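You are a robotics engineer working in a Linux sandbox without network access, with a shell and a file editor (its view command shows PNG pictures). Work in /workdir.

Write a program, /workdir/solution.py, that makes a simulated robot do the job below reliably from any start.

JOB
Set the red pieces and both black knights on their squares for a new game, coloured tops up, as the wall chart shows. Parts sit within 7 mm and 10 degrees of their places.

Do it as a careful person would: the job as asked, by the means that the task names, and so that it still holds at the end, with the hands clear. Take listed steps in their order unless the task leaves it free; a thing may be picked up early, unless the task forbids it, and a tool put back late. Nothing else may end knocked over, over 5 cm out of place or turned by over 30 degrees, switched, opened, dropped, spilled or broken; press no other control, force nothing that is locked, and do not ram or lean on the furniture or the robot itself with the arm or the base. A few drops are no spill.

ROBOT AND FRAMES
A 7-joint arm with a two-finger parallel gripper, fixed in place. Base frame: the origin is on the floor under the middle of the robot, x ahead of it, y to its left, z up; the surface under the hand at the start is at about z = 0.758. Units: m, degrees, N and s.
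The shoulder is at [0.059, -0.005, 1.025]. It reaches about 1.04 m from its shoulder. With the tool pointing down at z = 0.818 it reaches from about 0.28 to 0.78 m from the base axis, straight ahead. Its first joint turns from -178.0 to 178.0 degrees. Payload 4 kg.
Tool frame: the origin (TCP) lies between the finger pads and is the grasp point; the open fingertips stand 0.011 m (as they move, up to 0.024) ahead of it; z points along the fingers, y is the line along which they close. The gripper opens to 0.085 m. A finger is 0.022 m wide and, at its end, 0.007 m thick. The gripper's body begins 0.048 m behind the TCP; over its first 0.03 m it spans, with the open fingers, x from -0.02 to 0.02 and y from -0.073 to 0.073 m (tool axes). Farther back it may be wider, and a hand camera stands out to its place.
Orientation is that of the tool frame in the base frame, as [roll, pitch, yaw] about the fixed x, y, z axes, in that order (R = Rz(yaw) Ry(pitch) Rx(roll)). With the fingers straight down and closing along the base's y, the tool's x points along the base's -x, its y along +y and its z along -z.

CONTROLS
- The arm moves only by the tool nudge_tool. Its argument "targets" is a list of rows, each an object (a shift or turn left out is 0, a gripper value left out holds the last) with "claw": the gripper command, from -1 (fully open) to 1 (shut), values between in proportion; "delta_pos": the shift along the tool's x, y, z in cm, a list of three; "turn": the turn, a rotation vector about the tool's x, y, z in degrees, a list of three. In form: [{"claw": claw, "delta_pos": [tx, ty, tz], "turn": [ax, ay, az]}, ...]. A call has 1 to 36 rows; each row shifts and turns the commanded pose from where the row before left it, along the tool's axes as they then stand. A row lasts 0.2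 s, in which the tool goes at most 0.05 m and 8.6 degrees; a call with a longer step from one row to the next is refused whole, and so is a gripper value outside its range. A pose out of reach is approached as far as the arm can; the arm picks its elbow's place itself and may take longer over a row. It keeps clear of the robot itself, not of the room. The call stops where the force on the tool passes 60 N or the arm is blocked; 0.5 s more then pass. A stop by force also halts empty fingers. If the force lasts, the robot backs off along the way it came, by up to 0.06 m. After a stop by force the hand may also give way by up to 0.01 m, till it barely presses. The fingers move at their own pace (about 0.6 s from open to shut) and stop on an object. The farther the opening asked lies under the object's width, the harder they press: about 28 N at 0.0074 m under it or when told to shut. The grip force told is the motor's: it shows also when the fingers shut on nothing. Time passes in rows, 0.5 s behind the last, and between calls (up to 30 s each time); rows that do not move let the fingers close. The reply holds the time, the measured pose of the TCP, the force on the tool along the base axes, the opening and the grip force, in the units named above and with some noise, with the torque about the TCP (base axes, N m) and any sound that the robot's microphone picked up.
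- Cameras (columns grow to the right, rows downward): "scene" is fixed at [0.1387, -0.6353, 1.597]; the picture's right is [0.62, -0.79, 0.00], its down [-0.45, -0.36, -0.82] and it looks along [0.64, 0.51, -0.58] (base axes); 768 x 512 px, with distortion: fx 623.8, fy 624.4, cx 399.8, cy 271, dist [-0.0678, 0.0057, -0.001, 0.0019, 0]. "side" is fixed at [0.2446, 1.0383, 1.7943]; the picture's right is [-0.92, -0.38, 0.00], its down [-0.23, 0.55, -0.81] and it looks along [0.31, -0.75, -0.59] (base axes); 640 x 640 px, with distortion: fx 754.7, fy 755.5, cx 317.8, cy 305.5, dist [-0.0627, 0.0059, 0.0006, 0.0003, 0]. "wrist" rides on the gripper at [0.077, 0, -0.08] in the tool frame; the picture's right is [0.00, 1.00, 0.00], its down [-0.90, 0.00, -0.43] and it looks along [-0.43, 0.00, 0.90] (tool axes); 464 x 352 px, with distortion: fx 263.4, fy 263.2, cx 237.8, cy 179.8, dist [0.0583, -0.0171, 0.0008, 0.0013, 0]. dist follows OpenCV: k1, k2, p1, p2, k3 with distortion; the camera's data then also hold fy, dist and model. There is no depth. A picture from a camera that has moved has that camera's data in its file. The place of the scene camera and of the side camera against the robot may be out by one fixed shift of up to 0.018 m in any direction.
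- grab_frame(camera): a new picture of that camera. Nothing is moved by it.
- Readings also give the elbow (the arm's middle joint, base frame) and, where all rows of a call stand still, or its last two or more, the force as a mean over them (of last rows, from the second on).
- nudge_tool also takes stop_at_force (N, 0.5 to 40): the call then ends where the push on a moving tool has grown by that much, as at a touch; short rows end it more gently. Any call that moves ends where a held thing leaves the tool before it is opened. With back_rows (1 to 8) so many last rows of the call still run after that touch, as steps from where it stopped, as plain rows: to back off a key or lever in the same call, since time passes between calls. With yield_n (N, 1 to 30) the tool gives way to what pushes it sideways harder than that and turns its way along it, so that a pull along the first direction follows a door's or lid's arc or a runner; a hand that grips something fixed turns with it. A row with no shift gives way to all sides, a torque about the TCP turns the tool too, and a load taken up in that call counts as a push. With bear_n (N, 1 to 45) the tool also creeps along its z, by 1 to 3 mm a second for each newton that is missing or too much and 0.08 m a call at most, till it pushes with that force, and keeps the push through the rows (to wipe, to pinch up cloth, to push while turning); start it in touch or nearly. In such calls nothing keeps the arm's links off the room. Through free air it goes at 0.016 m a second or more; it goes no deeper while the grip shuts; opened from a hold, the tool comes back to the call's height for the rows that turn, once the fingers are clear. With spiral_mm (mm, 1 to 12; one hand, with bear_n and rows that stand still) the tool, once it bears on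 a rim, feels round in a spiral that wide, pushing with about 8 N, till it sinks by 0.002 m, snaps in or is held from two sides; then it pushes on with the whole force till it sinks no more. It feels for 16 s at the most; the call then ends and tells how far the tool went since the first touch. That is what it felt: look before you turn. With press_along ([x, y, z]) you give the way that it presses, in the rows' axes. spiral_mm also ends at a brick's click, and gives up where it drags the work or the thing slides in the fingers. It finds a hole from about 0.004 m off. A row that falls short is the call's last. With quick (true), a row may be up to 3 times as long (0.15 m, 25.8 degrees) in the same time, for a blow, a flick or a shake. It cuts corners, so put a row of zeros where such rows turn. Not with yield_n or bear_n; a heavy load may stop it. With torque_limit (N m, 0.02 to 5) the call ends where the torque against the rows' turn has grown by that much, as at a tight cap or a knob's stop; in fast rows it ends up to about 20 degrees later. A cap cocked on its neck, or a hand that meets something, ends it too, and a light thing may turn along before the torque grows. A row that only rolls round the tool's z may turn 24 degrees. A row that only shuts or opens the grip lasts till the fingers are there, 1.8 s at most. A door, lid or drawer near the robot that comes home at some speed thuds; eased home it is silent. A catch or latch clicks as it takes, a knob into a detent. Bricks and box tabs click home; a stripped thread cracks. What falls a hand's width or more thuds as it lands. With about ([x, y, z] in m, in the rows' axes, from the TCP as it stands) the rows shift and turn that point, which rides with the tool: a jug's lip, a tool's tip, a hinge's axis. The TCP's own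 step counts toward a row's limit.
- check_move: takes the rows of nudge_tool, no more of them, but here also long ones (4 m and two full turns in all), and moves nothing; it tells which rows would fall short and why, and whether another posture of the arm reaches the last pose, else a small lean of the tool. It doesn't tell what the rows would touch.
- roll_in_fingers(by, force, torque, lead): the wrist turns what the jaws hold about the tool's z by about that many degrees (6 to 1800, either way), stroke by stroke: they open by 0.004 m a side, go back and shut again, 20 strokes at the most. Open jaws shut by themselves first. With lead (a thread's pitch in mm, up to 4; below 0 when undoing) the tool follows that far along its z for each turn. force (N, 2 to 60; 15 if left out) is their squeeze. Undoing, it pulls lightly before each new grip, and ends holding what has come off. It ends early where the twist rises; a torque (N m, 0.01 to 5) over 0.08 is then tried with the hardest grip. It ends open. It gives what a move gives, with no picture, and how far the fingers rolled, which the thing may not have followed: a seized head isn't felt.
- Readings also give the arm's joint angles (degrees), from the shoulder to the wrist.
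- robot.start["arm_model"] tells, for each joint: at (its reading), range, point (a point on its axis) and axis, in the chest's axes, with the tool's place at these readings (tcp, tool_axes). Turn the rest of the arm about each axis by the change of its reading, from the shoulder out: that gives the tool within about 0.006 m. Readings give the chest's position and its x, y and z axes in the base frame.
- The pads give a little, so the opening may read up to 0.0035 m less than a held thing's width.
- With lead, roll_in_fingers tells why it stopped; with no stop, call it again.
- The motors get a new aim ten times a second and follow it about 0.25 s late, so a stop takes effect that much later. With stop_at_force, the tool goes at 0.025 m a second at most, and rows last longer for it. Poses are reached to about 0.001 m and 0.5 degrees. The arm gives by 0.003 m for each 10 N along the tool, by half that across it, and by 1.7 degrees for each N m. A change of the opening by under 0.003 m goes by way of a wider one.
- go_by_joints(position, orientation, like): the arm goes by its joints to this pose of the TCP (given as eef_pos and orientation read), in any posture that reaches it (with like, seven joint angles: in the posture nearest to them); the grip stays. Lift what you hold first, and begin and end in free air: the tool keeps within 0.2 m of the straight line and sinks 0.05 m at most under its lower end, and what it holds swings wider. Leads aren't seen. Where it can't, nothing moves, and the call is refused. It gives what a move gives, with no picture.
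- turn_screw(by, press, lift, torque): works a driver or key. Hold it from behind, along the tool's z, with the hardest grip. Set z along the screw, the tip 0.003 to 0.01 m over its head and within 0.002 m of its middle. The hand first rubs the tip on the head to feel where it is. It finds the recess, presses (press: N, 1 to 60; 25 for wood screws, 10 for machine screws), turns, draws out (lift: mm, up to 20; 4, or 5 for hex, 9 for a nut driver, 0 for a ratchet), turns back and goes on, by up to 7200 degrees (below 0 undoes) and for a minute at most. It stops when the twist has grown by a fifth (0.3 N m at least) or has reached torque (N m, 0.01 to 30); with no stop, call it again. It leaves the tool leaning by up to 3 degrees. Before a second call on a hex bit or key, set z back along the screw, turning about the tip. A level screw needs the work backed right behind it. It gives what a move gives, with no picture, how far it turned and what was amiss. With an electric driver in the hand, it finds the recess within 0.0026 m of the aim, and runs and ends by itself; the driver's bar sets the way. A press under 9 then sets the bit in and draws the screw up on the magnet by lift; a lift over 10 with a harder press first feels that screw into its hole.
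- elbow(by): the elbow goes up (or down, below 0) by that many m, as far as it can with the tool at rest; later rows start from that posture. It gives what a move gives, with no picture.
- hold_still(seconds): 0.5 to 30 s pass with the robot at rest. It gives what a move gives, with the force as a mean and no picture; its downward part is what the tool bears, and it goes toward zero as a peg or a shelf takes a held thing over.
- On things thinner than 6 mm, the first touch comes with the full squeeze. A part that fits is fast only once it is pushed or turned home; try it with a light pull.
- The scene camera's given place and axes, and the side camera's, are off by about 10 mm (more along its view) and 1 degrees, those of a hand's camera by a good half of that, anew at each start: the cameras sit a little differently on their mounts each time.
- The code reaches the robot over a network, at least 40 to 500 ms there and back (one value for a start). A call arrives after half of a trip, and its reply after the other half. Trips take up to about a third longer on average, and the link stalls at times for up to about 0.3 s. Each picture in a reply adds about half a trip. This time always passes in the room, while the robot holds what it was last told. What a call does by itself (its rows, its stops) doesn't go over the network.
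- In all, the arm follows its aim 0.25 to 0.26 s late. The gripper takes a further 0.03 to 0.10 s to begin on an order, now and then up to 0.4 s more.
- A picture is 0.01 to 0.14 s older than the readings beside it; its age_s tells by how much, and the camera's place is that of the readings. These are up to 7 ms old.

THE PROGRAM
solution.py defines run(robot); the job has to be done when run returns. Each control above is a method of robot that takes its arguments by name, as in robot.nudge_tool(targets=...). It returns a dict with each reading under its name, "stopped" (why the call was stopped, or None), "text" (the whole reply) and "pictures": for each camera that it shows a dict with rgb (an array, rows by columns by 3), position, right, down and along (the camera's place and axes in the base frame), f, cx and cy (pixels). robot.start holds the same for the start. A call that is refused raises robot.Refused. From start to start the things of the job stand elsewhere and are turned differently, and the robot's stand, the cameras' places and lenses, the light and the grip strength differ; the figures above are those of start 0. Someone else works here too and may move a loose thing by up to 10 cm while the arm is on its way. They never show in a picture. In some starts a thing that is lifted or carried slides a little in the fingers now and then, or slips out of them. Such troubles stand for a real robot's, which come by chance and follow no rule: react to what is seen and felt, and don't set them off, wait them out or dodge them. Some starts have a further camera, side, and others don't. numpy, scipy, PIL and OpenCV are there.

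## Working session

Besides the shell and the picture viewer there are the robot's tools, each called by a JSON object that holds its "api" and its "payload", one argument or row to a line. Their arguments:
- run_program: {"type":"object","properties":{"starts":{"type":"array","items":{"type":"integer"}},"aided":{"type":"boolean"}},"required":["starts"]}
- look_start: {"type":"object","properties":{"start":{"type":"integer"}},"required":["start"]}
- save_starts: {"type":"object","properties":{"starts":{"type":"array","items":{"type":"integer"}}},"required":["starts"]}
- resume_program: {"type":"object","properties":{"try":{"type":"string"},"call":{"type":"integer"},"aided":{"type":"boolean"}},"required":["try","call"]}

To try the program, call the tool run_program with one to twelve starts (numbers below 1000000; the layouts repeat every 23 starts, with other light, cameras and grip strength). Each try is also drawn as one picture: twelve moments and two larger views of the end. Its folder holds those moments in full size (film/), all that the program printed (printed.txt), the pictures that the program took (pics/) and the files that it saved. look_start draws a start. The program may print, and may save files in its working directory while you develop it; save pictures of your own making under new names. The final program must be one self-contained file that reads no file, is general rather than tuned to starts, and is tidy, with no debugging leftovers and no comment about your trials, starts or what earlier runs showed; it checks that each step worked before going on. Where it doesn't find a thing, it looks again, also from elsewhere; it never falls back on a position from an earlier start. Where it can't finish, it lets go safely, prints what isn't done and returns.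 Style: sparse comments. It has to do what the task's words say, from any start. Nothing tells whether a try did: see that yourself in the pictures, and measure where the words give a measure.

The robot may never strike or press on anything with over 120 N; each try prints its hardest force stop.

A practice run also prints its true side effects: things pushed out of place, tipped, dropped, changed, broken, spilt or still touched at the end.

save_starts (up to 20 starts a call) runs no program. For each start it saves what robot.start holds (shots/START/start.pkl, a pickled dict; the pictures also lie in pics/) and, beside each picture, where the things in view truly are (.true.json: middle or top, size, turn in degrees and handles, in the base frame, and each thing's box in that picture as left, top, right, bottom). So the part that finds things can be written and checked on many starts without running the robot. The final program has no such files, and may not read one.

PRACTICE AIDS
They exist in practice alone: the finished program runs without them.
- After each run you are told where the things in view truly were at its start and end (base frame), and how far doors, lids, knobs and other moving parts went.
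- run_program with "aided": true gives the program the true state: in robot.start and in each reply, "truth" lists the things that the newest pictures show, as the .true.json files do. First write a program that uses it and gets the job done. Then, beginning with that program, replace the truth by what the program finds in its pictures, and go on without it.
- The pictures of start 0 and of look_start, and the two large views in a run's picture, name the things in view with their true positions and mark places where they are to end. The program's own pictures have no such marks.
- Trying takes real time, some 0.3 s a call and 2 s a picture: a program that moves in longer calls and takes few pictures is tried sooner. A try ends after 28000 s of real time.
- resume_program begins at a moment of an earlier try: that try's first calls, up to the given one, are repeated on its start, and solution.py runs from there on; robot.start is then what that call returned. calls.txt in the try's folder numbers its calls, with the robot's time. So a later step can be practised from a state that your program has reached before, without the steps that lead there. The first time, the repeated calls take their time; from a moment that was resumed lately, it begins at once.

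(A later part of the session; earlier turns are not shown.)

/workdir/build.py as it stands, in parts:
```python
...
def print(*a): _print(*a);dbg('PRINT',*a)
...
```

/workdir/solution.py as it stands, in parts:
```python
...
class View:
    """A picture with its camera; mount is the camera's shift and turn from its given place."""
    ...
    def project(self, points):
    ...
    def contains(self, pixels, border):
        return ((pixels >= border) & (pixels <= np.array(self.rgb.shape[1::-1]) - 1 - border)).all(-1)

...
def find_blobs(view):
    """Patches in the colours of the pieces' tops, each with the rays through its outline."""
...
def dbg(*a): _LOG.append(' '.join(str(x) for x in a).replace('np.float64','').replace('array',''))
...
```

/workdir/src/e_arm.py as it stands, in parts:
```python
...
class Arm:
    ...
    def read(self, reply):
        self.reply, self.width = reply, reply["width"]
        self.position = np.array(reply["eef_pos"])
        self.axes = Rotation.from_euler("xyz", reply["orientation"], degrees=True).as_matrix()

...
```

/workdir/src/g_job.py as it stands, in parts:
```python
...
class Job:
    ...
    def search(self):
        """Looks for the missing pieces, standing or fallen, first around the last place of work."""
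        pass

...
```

View /workdir/v/b.png

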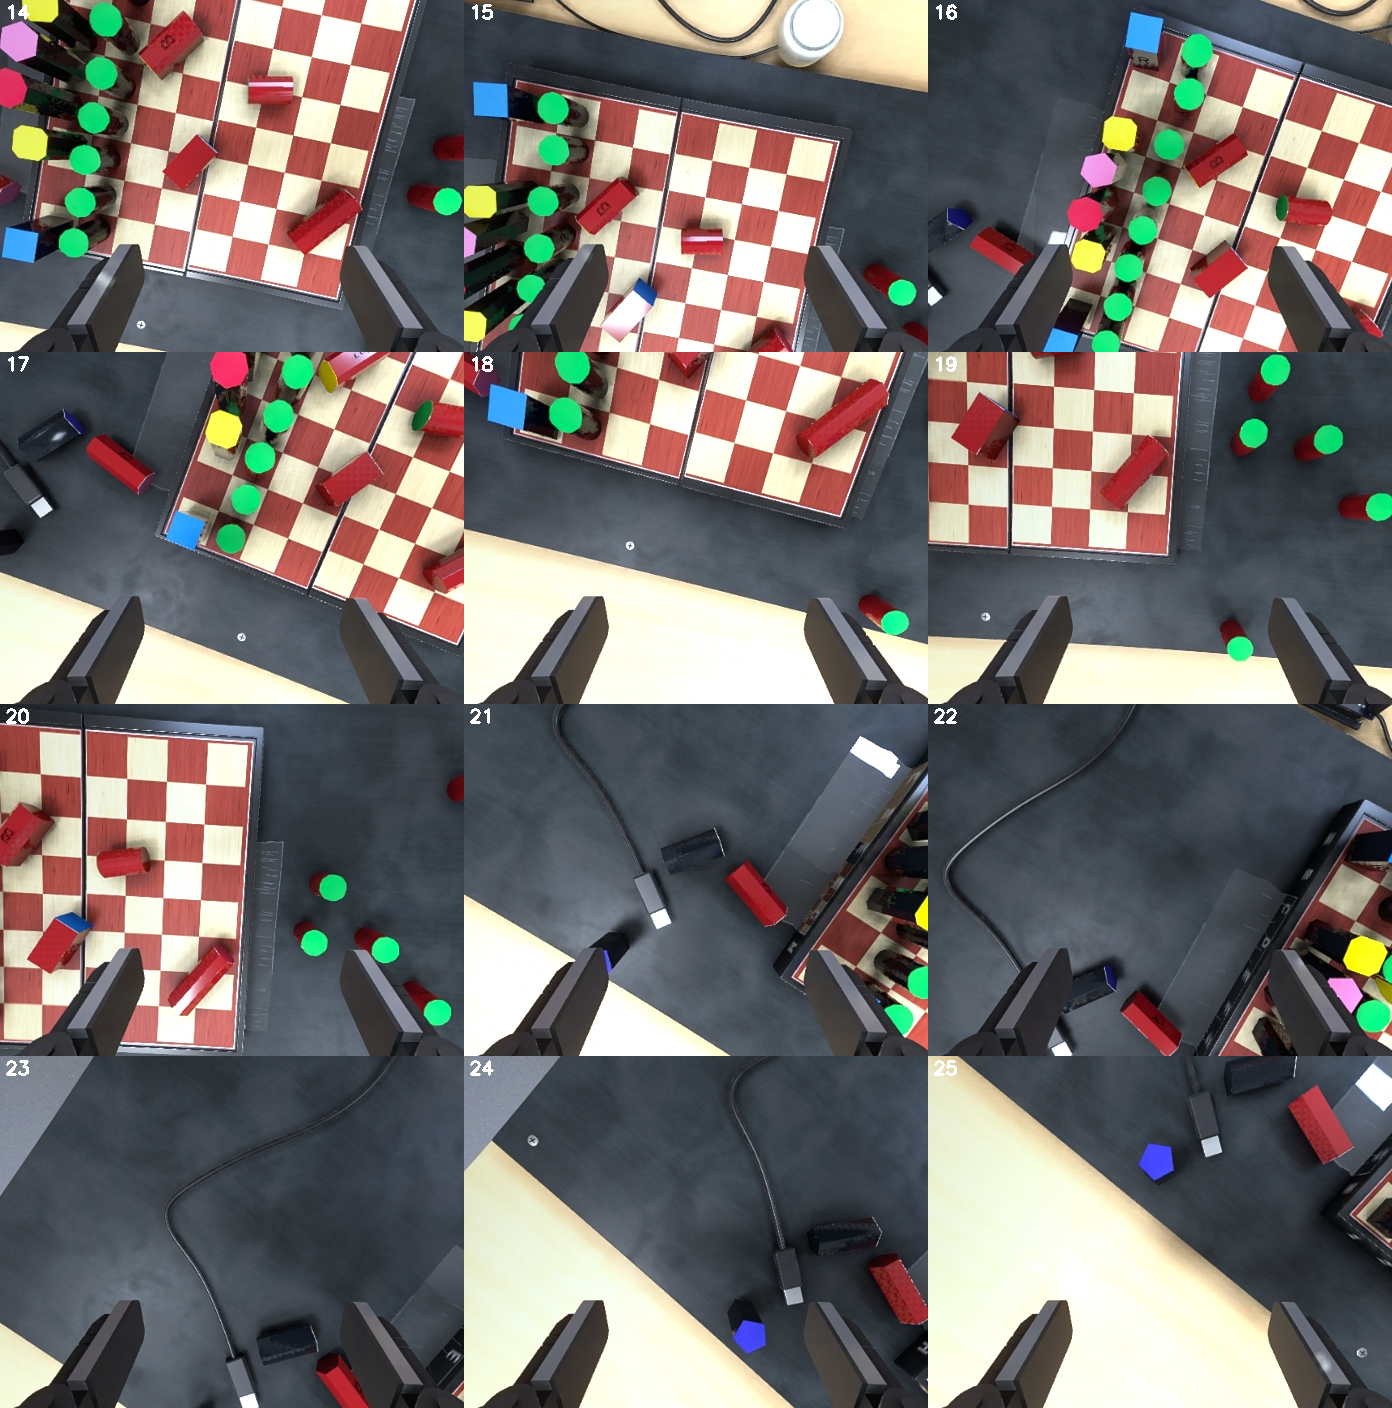

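View /workdir/v/a.png

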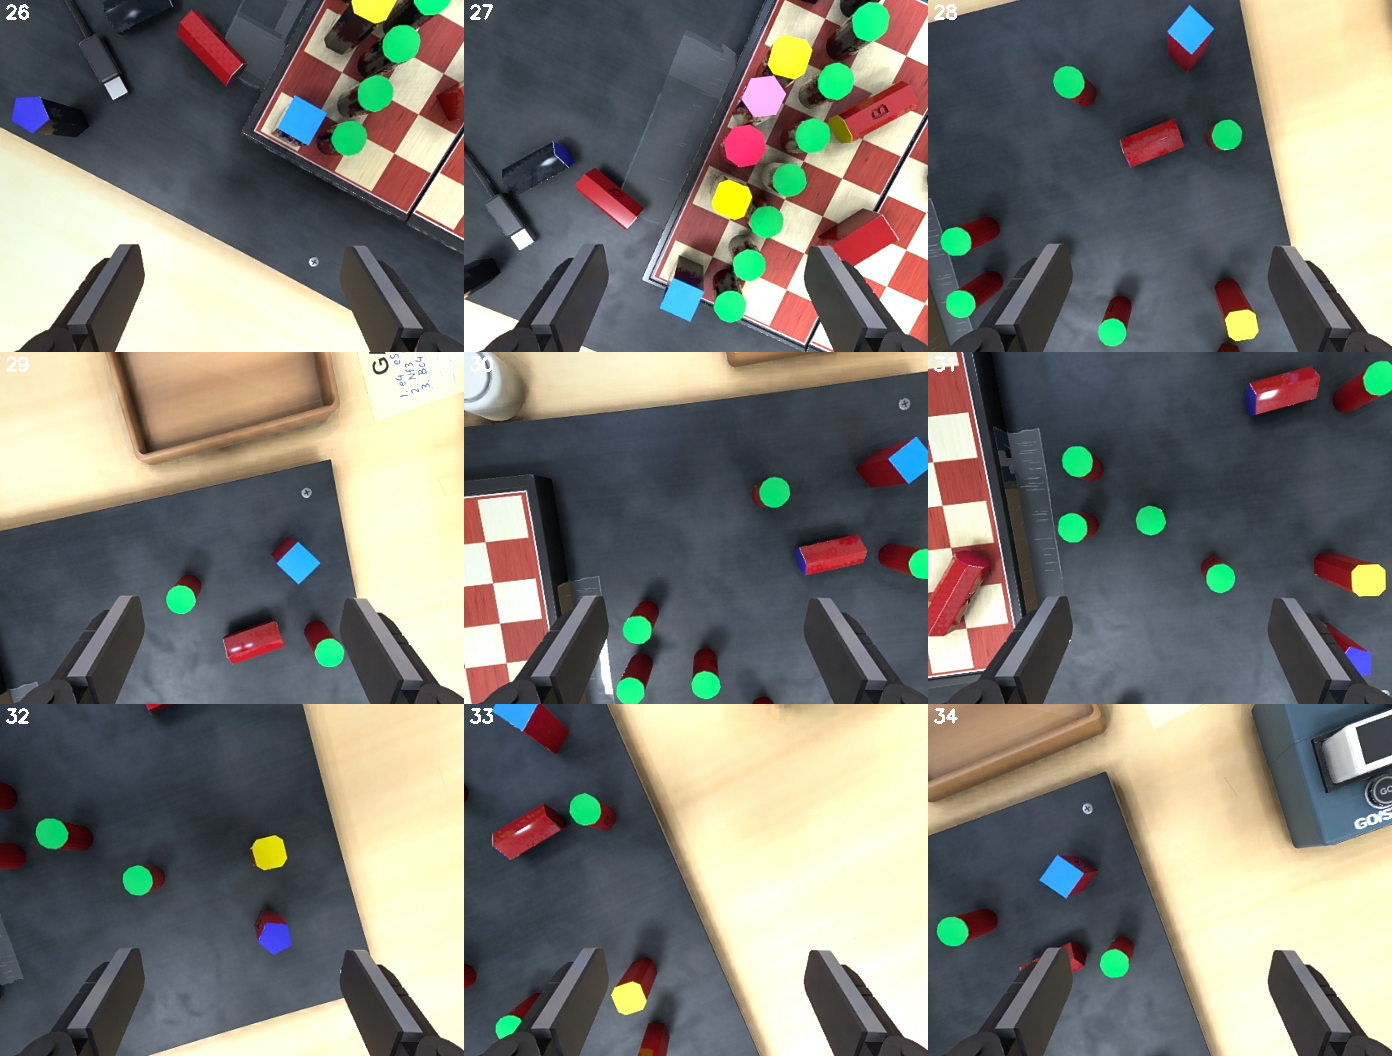

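```bash
cd /workdir; python3 build.py; python3 -c "import solution"
```

```text
(no output)
```

{"api": "run_program", "payload": {
  "starts": [5,6,7,8]
}}

```text
start 5: the program ran to its end; ended at 725 s after 393 calls; force stops 0; side effects: none; picture: runs/014_start5/film.png
truly, at the start (base frame, m): chess pawn middle [0.832, -0.028, 0.773], turned 39.0 degrees; chess pawn middle [0.53, -0.005, 0.773], turned -4.0 degrees; chess pawn middle [0.792, 0.004, 0.773], turned 3.0 degrees; chess pawn middle [0.571, 0.011, 0.773], turned 111.0 degrees; chess pawn middle [0.697, -0.148, 0.773], turned -63.0 degrees; chess pawn middle [0.614, 0.025, 0.773], turned -121.0 degrees; chess pawn middle [0.611, -0.115, 0.773], turned -18.0 degrees; chess pawn middle [0.691, -0.04, 0.773], turned -13.0 degrees; chess rook middle [0.686, -0.099, 0.775], turned -17.0 degrees; chess knight middle [0.551, -0.045, 0.778], turned -53.0 degrees; chess bishop middle [0.606, -0.032, 0.778], turned 46.0 degrees; chess queen middle [0.815, -0.128, 0.781], turned 39.0 degrees; chess king middle [0.651, -0.032, 0.783], turned -30.0 degrees; chess bishop middle [0.666, 0.024, 0.778], turned 172.0 degrees; chess knight middle [0.546, -0.106, 0.778], turned -51.0 degrees; chess rook middle [0.737, -0.031, 0.775], turned 43.0 degrees
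truly, at the end (base frame, m): chess pawn middle [0.799, 0.127, 0.793], turned -25.0 degrees; chess pawn middle [0.6, 0.129, 0.793], turned -102.0 degrees; chess pawn middle [0.771, 0.13, 0.793], turned -49.0 degrees; chess pawn middle [0.63, 0.128, 0.793], turned 72.0 degrees; chess pawn middle [0.741, 0.128, 0.793], turned -98.0 degrees; chess pawn middle [0.657, 0.128, 0.793], turned -173.0 degrees; chess pawn middle [0.686, 0.13, 0.793], turned 14.0 degrees; chess pawn middle [0.715, 0.128, 0.793], turned 6.0 degrees; chess rook middle [0.602, 0.102, 0.795], turned 0.0 degrees; chess knight middle [0.63, 0.1, 0.798], turned -18.0 degrees; chess bishop middle [0.658, 0.101, 0.798], turned 90.0 degrees; chess queen middle [0.715, 0.1, 0.801], turned 89.0 degrees; chess king middle [0.685, 0.099, 0.803], turned -45.0 degrees; chess bishop middle [0.741, 0.101, 0.798], turned 180.0 degrees; chess knight middle [0.771, 0.103, 0.798], turned -18.0 degrees; chess rook middle [0.798, 0.1, 0.795], turned 90.0 degrees
open: []

start 6: the program ran to its end; ended at 619 s after 346 calls; force stops 0; side effects: none; picture: runs/014_start6/film.png
truly, at the start (base frame, m): chess pawn middle [0.609, -0.069, 0.773], turned 118.0 degrees; chess pawn middle [0.678, 0.1, 0.773], turned 117.0 degrees; chess pawn middle [0.58, -0.025, 0.773], turned 145.0 degrees; chess pawn middle [0.576, 0.085, 0.773], turned 40.0 degrees; chess pawn middle [0.636, -0.027, 0.773], turned 173.0 degrees; chess pawn middle [0.532, 0.115, 0.773], turned 106.0 degrees; chess pawn middle [0.692, -0.008, 0.773], turned -152.0 degrees; chess pawn middle [0.75, 0.017, 0.773], turned 151.0 degrees; chess rook middle [0.733, 0.095, 0.775], turned -153.0 degrees; chess knight middle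 [0.836, 0.113, 0.778], turned -87.0 degrees; chess bishop middle [0.708, 0.044, 0.778], turned -71.0 degrees; chess queen middle [0.835, 0.067, 0.781], turned -130.0 degrees; chess king middle [0.537, 0.043, 0.783], turned 41.0 degrees; chess bishop middle [0.597, 0.031, 0.778], turned 27.0 degrees; chess knight middle [0.676, -0.062, 0.778], turned -126.0 degrees; chess rook middle [0.784, -0.054, 0.775], turned 129.0 degrees
truly, at the end (base frame, m): chess pawn middle [0.686, 0.229, 0.793], turned 142.0 degrees; chess pawn middle [0.741, 0.227, 0.793], turned 59.0 degrees; chess pawn middle [0.628, 0.229, 0.793], turned 96.0 degrees; chess pawn middle [0.658, 0.229, 0.793], turned -21.0 degrees; chess pawn middle [0.713, 0.229, 0.793], turned -172.0 degrees; chess pawn middle [0.601, 0.23, 0.793], turned 46.0 degrees; chess pawn middle [0.769, 0.227, 0.793], turned -164.0 degrees; chess pawn middle [0.797, 0.231, 0.793], turned -129.0 degrees; chess rook middle [0.601, 0.2, 0.795], turned -180.0 degrees; chess knight middle [0.77, 0.2, 0.798], turned -91.0 degrees; chess bishop middle [0.742, 0.2, 0.798], turned -90.0 degrees; chess queen middle [0.713, 0.2, 0.801], turned -90.0 degrees; chess king middle [0.686, 0.199, 0.803], turned 45.0 degrees; chess bishop middle [0.657, 0.2, 0.798], turned -1.0 degrees; chess knight middle [0.63, 0.2, 0.798], turned -90.0 degrees; chess rook middle [0.797, 0.201, 0.795], turned 90.0 degrees
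C7: the pawn is no longer where it was
open: []

start 7: the program ran to its end; ended at 613 s after 357 calls; force stops 0; side effects: none; picture: runs/014_start7/film.png
truly, at the start (base frame, m): chess pawn middle [0.665, -0.16, 0.773], turned 132.0 degrees; chess pawn middle [0.528, -0.06, 0.773], turned 16.0 degrees; chess pawn middle [0.748, -0.077, 0.773], turned 38.0 degrees; chess pawn middle [0.752, -0.129, 0.773], turned -4.0 degrees; chess pawn middle [0.536, -0.004, 0.773], turned 13.0 degrees; chess pawn middle [0.818, -0.05, 0.773], turned -13.0 degrees; chess pawn middle [0.7, -0.114, 0.773], turned 38.0 degrees; chess pawn middle [0.703, -0.034, 0.773], turned -18.0 degrees; chess rook middle [0.733, 0.013, 0.775], turned -66.0 degrees; chess knight middle [0.646, -0.04, 0.778], turned 104.0 degrees; chess bishop middle [0.601, -0.152, 0.778], turned 57.0 degrees; chess queen middle [0.657, 0.004, 0.781], turned 171.0 degrees; chess king middle [0.592, -0.013, 0.783], turned -142.0 degrees; chess bishop middle [0.532, -0.103, 0.778], turned -146.0 degrees; chess knight middle [0.787, -0.011, 0.778], turned -60.0 degrees; chess rook middle [0.593, -0.067, 0.775], turned -143.0 degrees
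truly, at the end (base frame, m): chess pawn middle [0.657, 0.127, 0.793], turned 104.0 degrees; chess pawn middle [0.602, 0.129, 0.793], turned 21.0 degrees; chess pawn middle [0.744, 0.127, 0.793], turned -3.0 degrees; chess pawn middle [0.769, 0.128, 0.793], turned -33.0 degrees; chess pawn middle [0.63, 0.128, 0.793], turned -30.0 degrees; chess pawn middle [0.798, 0.128, 0.793], turned -102.0 degrees; chess pawn middle [0.714, 0.127, 0.793], turned 64.0 degrees; chess pawn middle [0.685, 0.128, 0.793], turned 4.0 degrees; chess rook middle [0.799, 0.1, 0.795], turned -90.0 degrees; chess knight middle [0.63, 0.099, 0.798], turned 126.0 degrees; chess bishop middle [0.742, 0.098, 0.798], turned 90.0 degrees; chess queen middle [0.714, 0.099, 0.801], turned 150.0 degrees; chess king middle [0.686, 0.101, 0.803], turned -135.0 degrees; chess bishop middle [0.658, 0.1, 0.798], turned -90.0 degrees; chess knight middle [0.77, 0.101, 0.798], turned -18.0 degrees; chess rook middle [0.602, 0.099, 0.795], turned 180.0 degrees
open: []

start 8: the program ran to its end; ended at 643 s after 340 calls; force stops 0; side effects: none; picture: runs/014_start8/film.png
truly, at the start (base frame, m): chess pawn middle [0.621, 0.02, 0.773], turned 11.0 degrees; chess pawn middle [0.665, -0.032, 0.773], turned -116.0 degrees; chess pawn middle [0.617, -0.073, 0.773], turned -133.0 degrees; chess pawn middle [0.62, -0.024, 0.773], turned -78.0 degrees; chess pawn middle [0.553, -0.028, 0.773], turned 170.0 degrees; chess pawn middle [0.72, -0.011, 0.773], turned -171.0 degrees; chess pawn middle [0.684, 0.087, 0.773], turned -106.0 degrees; chess pawn middle [0.563, -0.065, 0.773], turned -178.0 degrees; chess rook middle [0.822, 0.045, 0.775], turned -120.0 degrees; chess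 knight middle [0.624, 0.118, 0.778], turned 75.0 degrees; chess bishop middle [0.635, 0.077, 0.778], turned 8.0 degrees; chess queen middle [0.687, 0.042, 0.781], turned -23.0 degrees; chess king middle [0.56, 0.1, 0.783], turned 13.0 degrees; chess bishop middle [0.745, 0.045, 0.778], turned -175.0 degrees; chess knight middle [0.524, 0.024, 0.778], turned 41.0 degrees; chess rook middle [0.766, 0.002, 0.775], turned -95.0 degrees
truly, at the end (base frame, m): chess pawn middle [0.714, 0.228, 0.793], turned 29.0 degrees; chess pawn middle [0.742, 0.227, 0.793], turned -149.0 degrees; chess pawn middle [0.687, 0.228, 0.793], turned -104.0 degrees; chess pawn middle [0.658, 0.228, 0.793], turned -124.0 degrees; chess pawn middle [0.602, 0.23, 0.793], turned 134.0 degrees; chess pawn middle [0.797, 0.23, 0.793], turned -88.0 degrees; chess pawn middle [0.768, 0.228, 0.793], turned -132.0 degrees; chess pawn middle [0.63, 0.228, 0.793], turned -168.0 degrees; chess rook middle [0.798, 0.199, 0.795], turned -90.0 degrees; chess knight middle [0.769, 0.2, 0.798], turned 125.0 degrees; chess bishop middle [0.659, 0.2, 0.798], turned 0.0 degrees; chess queen middle [0.715, 0.2, 0.801], turned 30.0 degrees; chess king middle [0.686, 0.199, 0.803], turned 0.0 degrees; chess bishop middle [0.741, 0.2, 0.798], turned 180.0 degrees; chess knight middle [0.629, 0.201, 0.798], turned 53.0 degrees; chess rook middle [0.602, 0.2, 0.795], turned -90.0 degrees
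A7: the pawn is no longer where it was
open: []
```

```bash
cd /workdir; ls runs/014_start5 runs/014_start5/film | head -40; cat > summ.py <<'E'
import sys,re,numpy as np
for d in sys.argv[1:]:
    print('#####',d);out=''
    L=open(d+'/dbg.txt').read().split('\n');pic=0
    for l in L:
        l=re.sub(r'\s+',' ',l).strip().replace('[ ','[').replace(' ]',']').replace(' 0.]',']')
        if l.startswith('pic'): pic=l.split()[1]
        elif l.startswith('=='): out+='\n'+l.split()[1]+f'@{int(pic)+1}'
        elif l.startswith('plan'): m=re.search(r'score (\S+) depth (\S+) lean (\S+) yaw (\S+)',l);out+=f' s{m[1]} d{float(m[2])*1000:.0f} l{m[3]} {m[4]}'
        elif l.startswith('down'): out+=' D'+l[5:]
        elif l.startswith('touch'): out+=' dz'+l[9:]
        elif l.startswith('after'): out+=' A'+l[6:].replace(' True','')
        elif l.startswith(('PRINT','gone','calib','!')): out+=' <'+l[:170]+'>'
    print(out)
    J=np.array([eval(re.search(r' j (\[.*?\])',l).group(1)) for l in L if ' j [' in l]);print(J.min(0),J.max(0))
E
python3 summ.py runs/014_start5 runs/014_start8
```

```text
runs/014_start5:
calls.txt
dbg.txt
film
film.png
log.pkl
pics
printed.txt
solution.py

runs/014_start5/film:
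00_0s.png
01_27s.png
02_67s.png
03_91s.png
04_135s.png
05_171s.png
06_242s.png
07_301s.png
08_417s.png
09_524s.png
10_687s.png
11_725s.png
##### runs/014_start5
 <calibration [-0.8 -4.6 -10.2] [-0. -0.3] [699.7 199.2 776.5] -0.04 [21, 21, 21, 15, 21, 21, 20]>
B1@14 s5.9 d11 l20 10>-15 dz0.6 D[2.2 -0.1] 1.016 1.0 dz0.5 D[-0.2 -0.1] 1.015 1.0 A[0.1 0.2] 1.3
G1@20 s4.4 d8 l5 62>18 dz0.8 D[-1.8 -1.8] 1.016 1.0 dz0.7 D[0. 1.2] 1.016 1.0 A[0.5 1.7] -1.1
A8@26 s0.3 d20 l15 -47>-0 dz0.6 D[-0.2 -1.] 0.981 1.0 A[-0.1 -0.9] -0.7
A7@31 s3.3 d21 l30 4>-60 dz1.9 D[-1.9 0.8] 1.003 1.0 dz1.9 D[0.8 -0.6] 1.004 1.0 A[0.9 -0.8] 5.8
B8@37 s0.9 d20 l10 -15>18 dz1.1 D[-2. -3.7] 0.992 1.0 dz1.1 D[0.4 0.9] 0.988 1.0 A[0.5 1.5] 0.3
B7@43 s2.6 d21 l15 8>-45 dz0.0 D[-0.5 -2.2] 0.994 0.96 dz0.1 D[0.2] 0.998 0.92 A[0.8 0.3] -0.0
C8@49 s0.0 d20 l10 -7>-0 dz0.6 D[-0.8 -2.2] 1.005 0.92 dz0.5 D[0.5 1.7] 1.013 1.0 dz0.4 D[-1.4 0.7] 1.012 0.92 A[-0.7 0.9] -0.1
C7@56 s3.4 d21 l10 -11>-45 dz1.4 D[-1.6 0.8] 0.986 0.96 dz1.3 D[-0.2 -0.4] 0.986 1.0 A[0.5 -0.4] -3.9
D7@62 s0.0 d20 l10 -4>15 dz0.2 D[0.8 -0.5] 0.994 1.0 A[0.9 0.1] 2.7
D8@67 s1.5 d18 l25 -21>30 dz0.4 D[0.7 -0.7] 1.005 0.96 A[0.9 -0.7] 0.2
E7@72 s0.0 d20 l10 -17>15 dz1.2 D[0.3 0.2] 0.987 1.0 A[0.1 1.4] 3.0
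E8@77 s0.3 d20 l0 15>-0 dz0.7 D[-0.7 -1.3] 0.99 1.0 A[-0.7 -0.9] 0.3
F8@82 s0.2 d20 l10 -44>-0 dz1.4 D[-2.1] 0.995 1.0 dz1.2 D[-0.] 0.998 1.0 A[0.4 0.2] -0.4
F7@88 s2.4 d21 l10 8>-45 dz1.0 D[-0.9 -0.6] 0.991 0.92 A[-0.8 -0.6] 2.9
G8@93 s0.7 d20 l10 -17>18 dz-0.3 D[-0.7 2.] 0.989 1.0 dz-0.3 D[-0.1 -0.1] 0.985 1.0 A[-0.6 -1.1] -0.2
G7@99 s1.8 d21 l10 -6>-45 dz1.5 D[-1. -0.6] 0.99 0.96 A[-0.5 -0.3] -1.9
H8@104 s0.0 d20 l10 -17>-0 dz0.4 D[-1.5 -3.3] 0.98 1.0 dz0.1 D[-0.4 1.4] 0.982 1.0 A[-0.2 1.8] 0.1
H7@110 s5.2 d22 l15 38>-60 dz2.7 D[-1.1 0.1] 0.995 0.92 A[-0.6 0.6] -2.5 <PRINT open: []>
[-36.8  17.2 -46.2  24.7 -10.9  19.6 -95.5] [ 53.4  74.8  35.4 122.9  16.9  80.6  86.5]
##### runs/014_start8
 <calibration [0.5 3.9 0.1] [-0.5 -0.4 0.3] [699.3 299.5 776.3] -0.12 [21, 21, 21, 15, 20, 21, 16]>
B1@14 s7.1 d7 l35 5>-18 dz1.0 D[0.4 -0.] 1.004 1.0 A[0.8 -0.2] -0.6
G1@19 s4.5 d8 l10 25>-18 dz1.0 D[-1.3 -0.] 1.019 1.0 A[-1.3 -0.2] -0.5
A8@24 s0.3 d20 l20 -30>-0 dz0.2 D[0.1 -0.3] 0.982 1.0 A[0.2 -0.8] -0.4
A7@29 s5.8 d11 l25 -30>75 <PRINT A7: the pawn is no longer where it was>
A7@32 s5.7 d11 l25 -8>75 dz1.4 D[-0.9 -0.2] 0.996 0.96 A[-1. -0.1] 0.3
B8@37 s1.1 d21 l15 -34>18 dz1.7 D[-1.1 0.1] 0.991 1.0 A[-0.8 0.2] -1.4
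B7@42 s4.4 d16 l25 -19>-45 dz1.3 D[-0.3 -0.] 0.986 0.92 A[-0.6 -0.2] 0.0
C8@47 s0.0 d20 l10 5>-0 dz1.0 D[-0.9 -0.1] 1.011 1.0 A[-1. 0.4] 0.4
C7@52 s3.6 d22 l20 -13>-45 dz0.4 D[-0.1 -0.6] 1.008 1.0 A[-0. -0.8] -2.2
D7@57 s0.0 d20 l15 -3>15 dz2.3 D[0. -0.4] 0.994 1.0 A[-0.1 -0.5] -6.7
D8@62 s1.5 d18 l25 -23>30 dz2.0 D[0.9 0.6] 1.003 0.92 A[1.3 0.2] -1.7
E7@67 s0.0 d20 l10 -14>15 dz1.1 D[0.5 -0.5] 0.995 1.0 A[0.8 -0.1] -2.6
E8@72 s0.3 d17 l10 13>-0 dz0.5 D[-0. -0.4] 0.993 1.0 A[0.1 -0.2] 0.3
F8@77 s0.0 d20 l10 7>-0 dz1.3 D[0.4 -0.5] 1.0 1.0 A[0.9 -0.6] -0.1
F7@82 s1.8 d21 l15 0>-45 dz1.3 D[0.1 -1.] 1.001 0.88 A[-0.3 -0.3] 1.3
G8@87 s0.7 d20 l10 5>18 dz1.6 D[-1.5 -1.1] 0.995 1.0 dz1.2 D[-0.5 0.1] 1.001 1.0 A[-0.1 0.2] -1.5
G7@93 s2.8 d21 l10 -55>-45 dz2.3 D[-0.4 -0.1] 0.993 0.83 A[0. -0.1] -2.0
H8@98 s0.1 d20 l10 -5>-0 dz0.8 D[0.2 -0.] 0.988 1.0 A[0.1 -0.1] -0.4
H7@103 s3.5 d21 l10 -10>-45 dz1.0 D[-0. -0.5] 1.002 0.92 A[-0.2 -0.3] -2.6 <PRINT open: []>
[-26.5  17.2 -45.3  23.5 -12.   18.2 -98.8] [ 58.2  74.5  32.1 120.9  16.9  85.1  78.7]
```

```bash
cd /workdir; cat > t7.py <<'E'
import pickle,sys,cv2,numpy as np
from solution import *
L=pickle.load(open('runs/013_start3/log.pkl','rb'))
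T=[('pawn',[0.725,0.117,0.787]),('rook',[0.666,0.160,0.787]),('queen',[0.618,0.318,0.767]),('king',[0.644,0.059,0.787]),('bishop',[0.739,0.188,0.787]),('knight',[0.749,-0.167,0.767]),('knight',[0.607,0.365,0.767])]
rows=[]
for n,m in T:
    ims=[]
    for k in range(14,35):
        v=View(L['pics'][k][0],L['mount']);px=v.project(np.array(m))
        if not v.contains(px,15) : continue
        S=3;R=36
        M=np.array([[S,0,S*(R-px[0])],[0,S,S*(R-px[1])]]);im=cv2.warpAffine(v.rgb[:,:,::-1],M,(2*R*S,)*2,flags=cv2.INTER_CUBIC)
        has=False
        for b in find_blobs(v):
            if b.kind.name==n:
                p=v.project(v.origin+b.rays)
                if np.linalg.norm(p.mean(0)-px)<45:
                    has=True
                    for q in p: cv2.circle(im,tuple(np.round(M@np.r_[q,1]).astype(int).tolist()),0,(255,255,255),-1)
        cv2.putText(im,str(k),(3,15),0,0.5,(0,255,255),2);ims.append((not has,k,im))
    ims=[i[2] for i in sorted(ims,key=lambda a:a[:2])][:7]
    while len(ims)<7: ims.append(ims[0]*0)
    rows.append(np.hstack(ims))
cv2.imwrite('v/a.png',np.vstack(rows))
E
python3 t7.py
```

```text
(no output)
```

View /workdir/v/a.png

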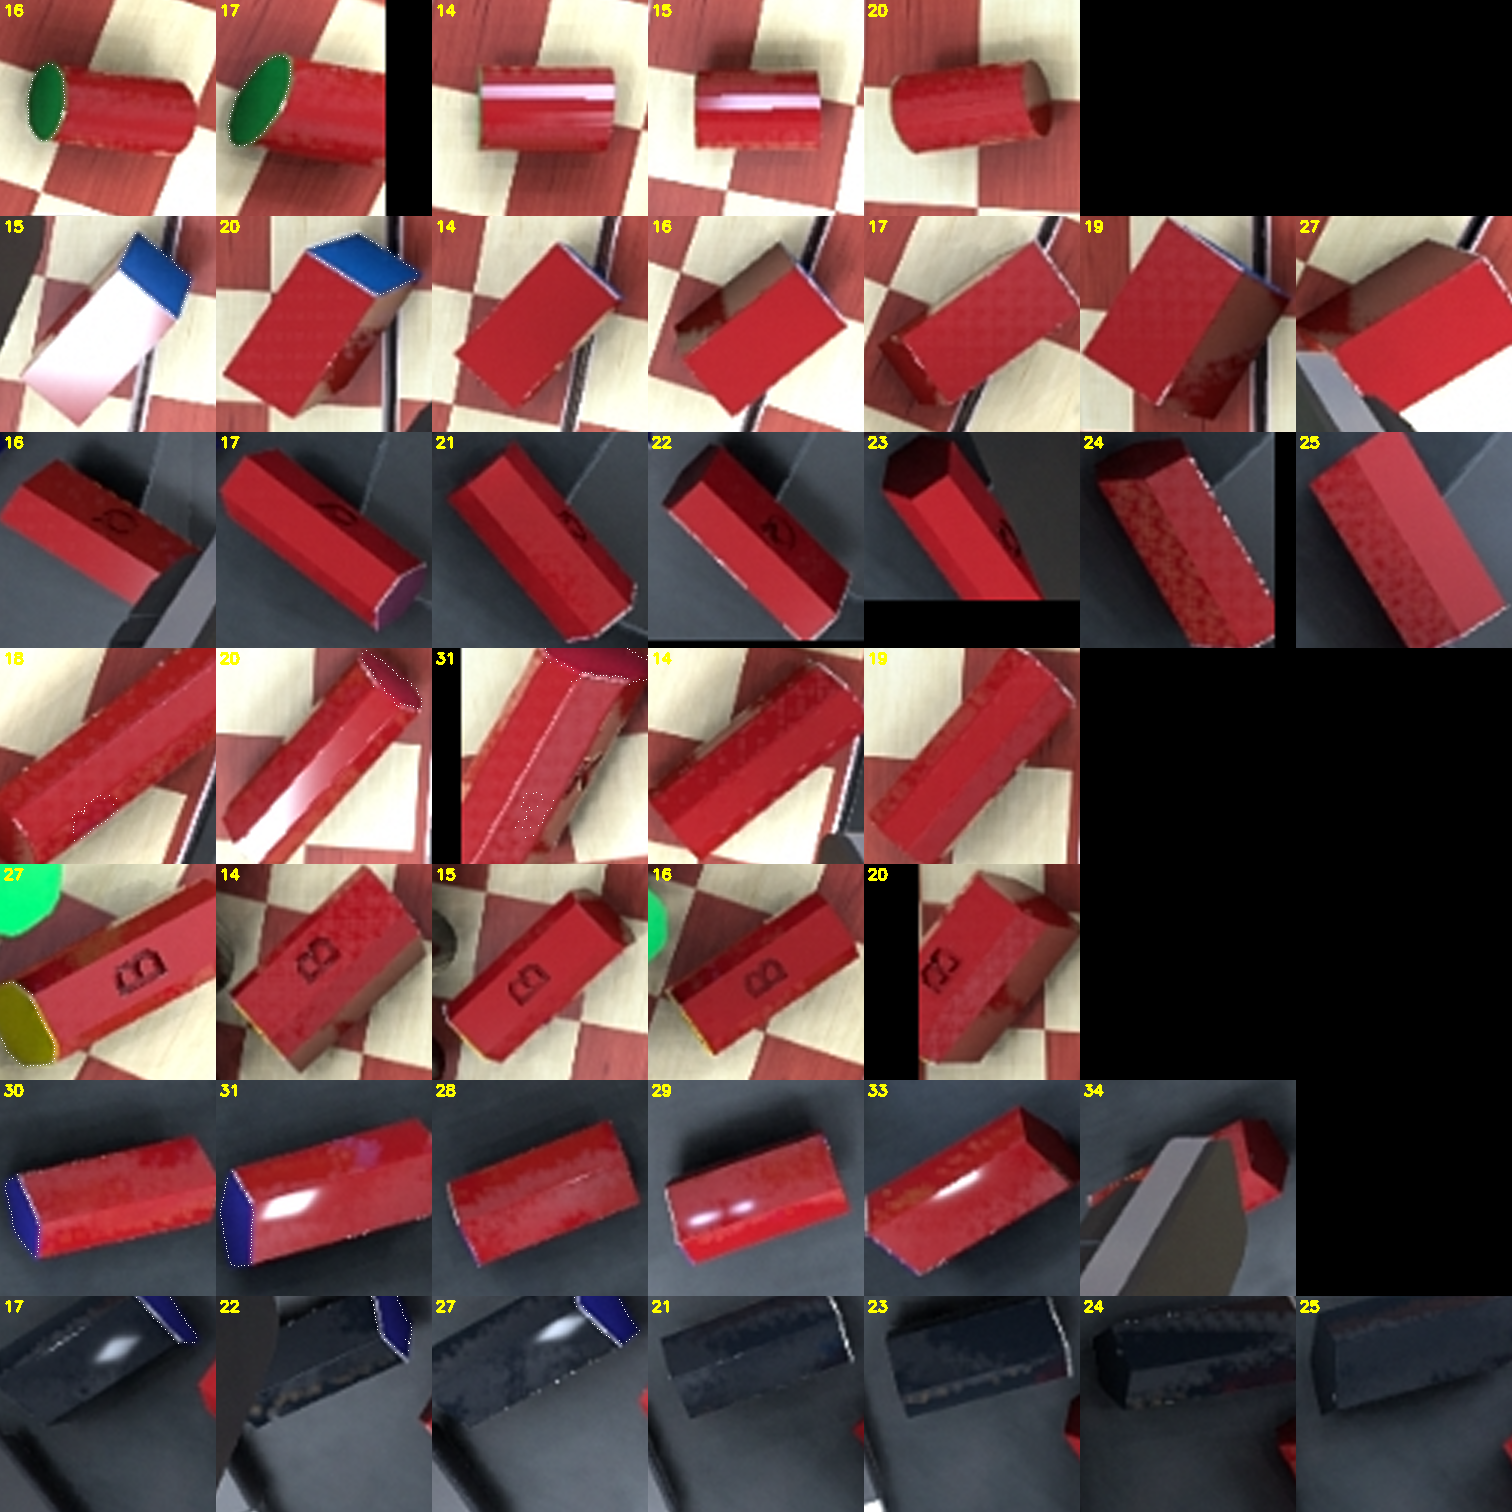

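```bash
cd /workdir; cat > t8.py <<'E'
import pickle,sys,cv2,numpy as np
from solution import *
np.set_printoptions(linewidth=250)
L=pickle.load(open('runs/013_start3/log.pkl','rb'))
for k,m,o in [(17,[0.618,0.318,0.767],(402-216,598-432)),(20,[0.644,0.059,0.787],(390-216,680-648)),(31,[0.644,0.059,0.787],(595-432,660-648))]:
    v=View(L['pics'][k][0],L['mount']);px=v.project(np.array(m))
    c=np.round(px+np.array(o)/3-36).astype(int)
    hsv = cv2.cvtColor(cv2.GaussianBlur(v.rgb, (0, 0), 0.7), cv2.COLOR_RGB2HSV)
    print(k);print(hsv[c[1],c[0]-12:c[0]+12].T);print(hsv[c[1]-10:c[1]+12,c[0]].T)
E
python3 t8.py; cat t6.py
```

```text
17
[[178 178 178 178 177 175 170 165 161 161 161 161 160 160 157 153 143 124 111 108 108 106 106 106]
 [202 202 199 186 149 114 106 118 129 131 128 129 128 122 110  79  46  29  36  37  38  41  42  42]
 [177 177 174 169 174 175 139  99  83  80  78  77  74  71  65  61  66  70  71  69  68  68  67  67]]
[[177 175 172 167 163 162 161 160 161 160 160 159 158 158 155 148 137 120 111 109 109 108]
 [202 158 116 115 123 129 128 126 128 127 128 124 118 106  86  61  44  34  47  49  47  49]
 [ 91 103 117 104  87  81  80  79  78  76  74  72  69  65  59  54  52  52  54  57  60  63]]
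20
[[  1   1   1   1   0 179 177 176 175 175 174 174 174 174 174 174 175 175 177 178   0   1   2   2]
 [200 201 197 196 194 177 147 135 158 185 194 196 196 197 196 195 192 189 176 157 145 143 140 136]
 [161 161 164 160 154 156 174 185 166 149 143 139 134 127 120 114 109 105 103 107 111 116 126 137]]
[[  3   3   2   0 178 176 175 175 174 174 174 174 174 174 175 175 176 177 178 178 178 178]
 [164 167 166 162 171 179 186 190 195 194 196 197 199 201 202 198 196 196 196 195 191 189]
 [ 90  84  83  85  91 100 107 114 119 126 134 141 149 157 169 183 193 196 196 196 196 196]]
31
[[175 174 174 174 174 174 174 174 174 174 174 174 174 174 174 174 174 174 174 174 174 174 173 174]
 [209 212 213 212 210 209 209 211 209 208 208 209 208 208 209 210 209 209 210 210 210 208 209 208]
 [172 168 164 159 157 156 156 155 154 151 148 144 142 141 138 135 133 132 129 126 124 120 117 115]]
[[  1 178 176 174 174 173 174 174 174 174 174 174 174 174 174 175 176 177 177 177 177 177]
 [167 178 189 200 205 207 209 209 207 207 208 208 208 209 198 155 124 140 154 157 158 159]
 [ 90  93 100 107 113 117 122 127 134 139 142 146 147 144 142 161 189 179 177 182 184 184]]
import pickle,glob,json,collections,re,sys,time
exec(''.join(open(f).read() for f in sorted(glob.glob('src/[a-f]_*.py'))))
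def dbg(*a): pass
np.set_printoptions(precision=1,suppress=True,linewidth=170)
K={k.name:k for k in KINDS}
def alter(p,g):
    q=dict(p);x=(p['rgb']/255.)**2.2*np.array(g);q['rgb']=(np.clip(x,0,1)**(1/2.2)*255).astype(np.uint8);return q
for d in ['008_start3','009_start0','009_start1','009_start2','009_start4','012_start3']:
    L=pickle.load(open(f'runs/{d}/log.pkl','rb'));B=Board(*L['board']);P=L['pics'][:10] if '012' in d else L['pics'][1:15]
    T=Table(B)
    for p,r,q,h in P:
        v=View(p,L['mount']);T.update(v,find_blobs(v),0)
    ref=[replace(p) for p in T.pieces];o=f'{d} n={len(ref)}'
    for g in ([1,1,1],[.35]*3,[2]*3,[1.2,1,.8],[.8,1,1.25]):
        miss=collections.Counter();tot=0;err=[];new=0
        for p,r,q,h in P:
            v=View(alter(p,g),L['mount']);T.pieces=[replace(x,seen=0) for x in ref];mine=list(T.pieces)
            R=Pose(*q).axes;rows=v.project(np.array(r['eef_pos'])+R@[FINGER_HALF,0,TIP])[1]-8
            ms=[T.must_show(v,x,rows) for x in mine]
            T.update(v,find_blobs(v),0);new+=sum(x not in mine for x in T.pieces)
            for x,x0,m in zip(mine,ref,ms):
                tot+=m
                if m and not x.seen: miss[x.kind.name[:2]]+=1
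                if x.seen: err.append([np.linalg.norm(x.foot-x0.foot)*1000,0 if x.kind is PAWN else abs(wrap(x.yaw-x0.yaw,x.kind.symmetry))/DEG])
        o+=f' | {dict(miss)}/{tot} +{new} {np.max(err,0)}'
    print(o)
```

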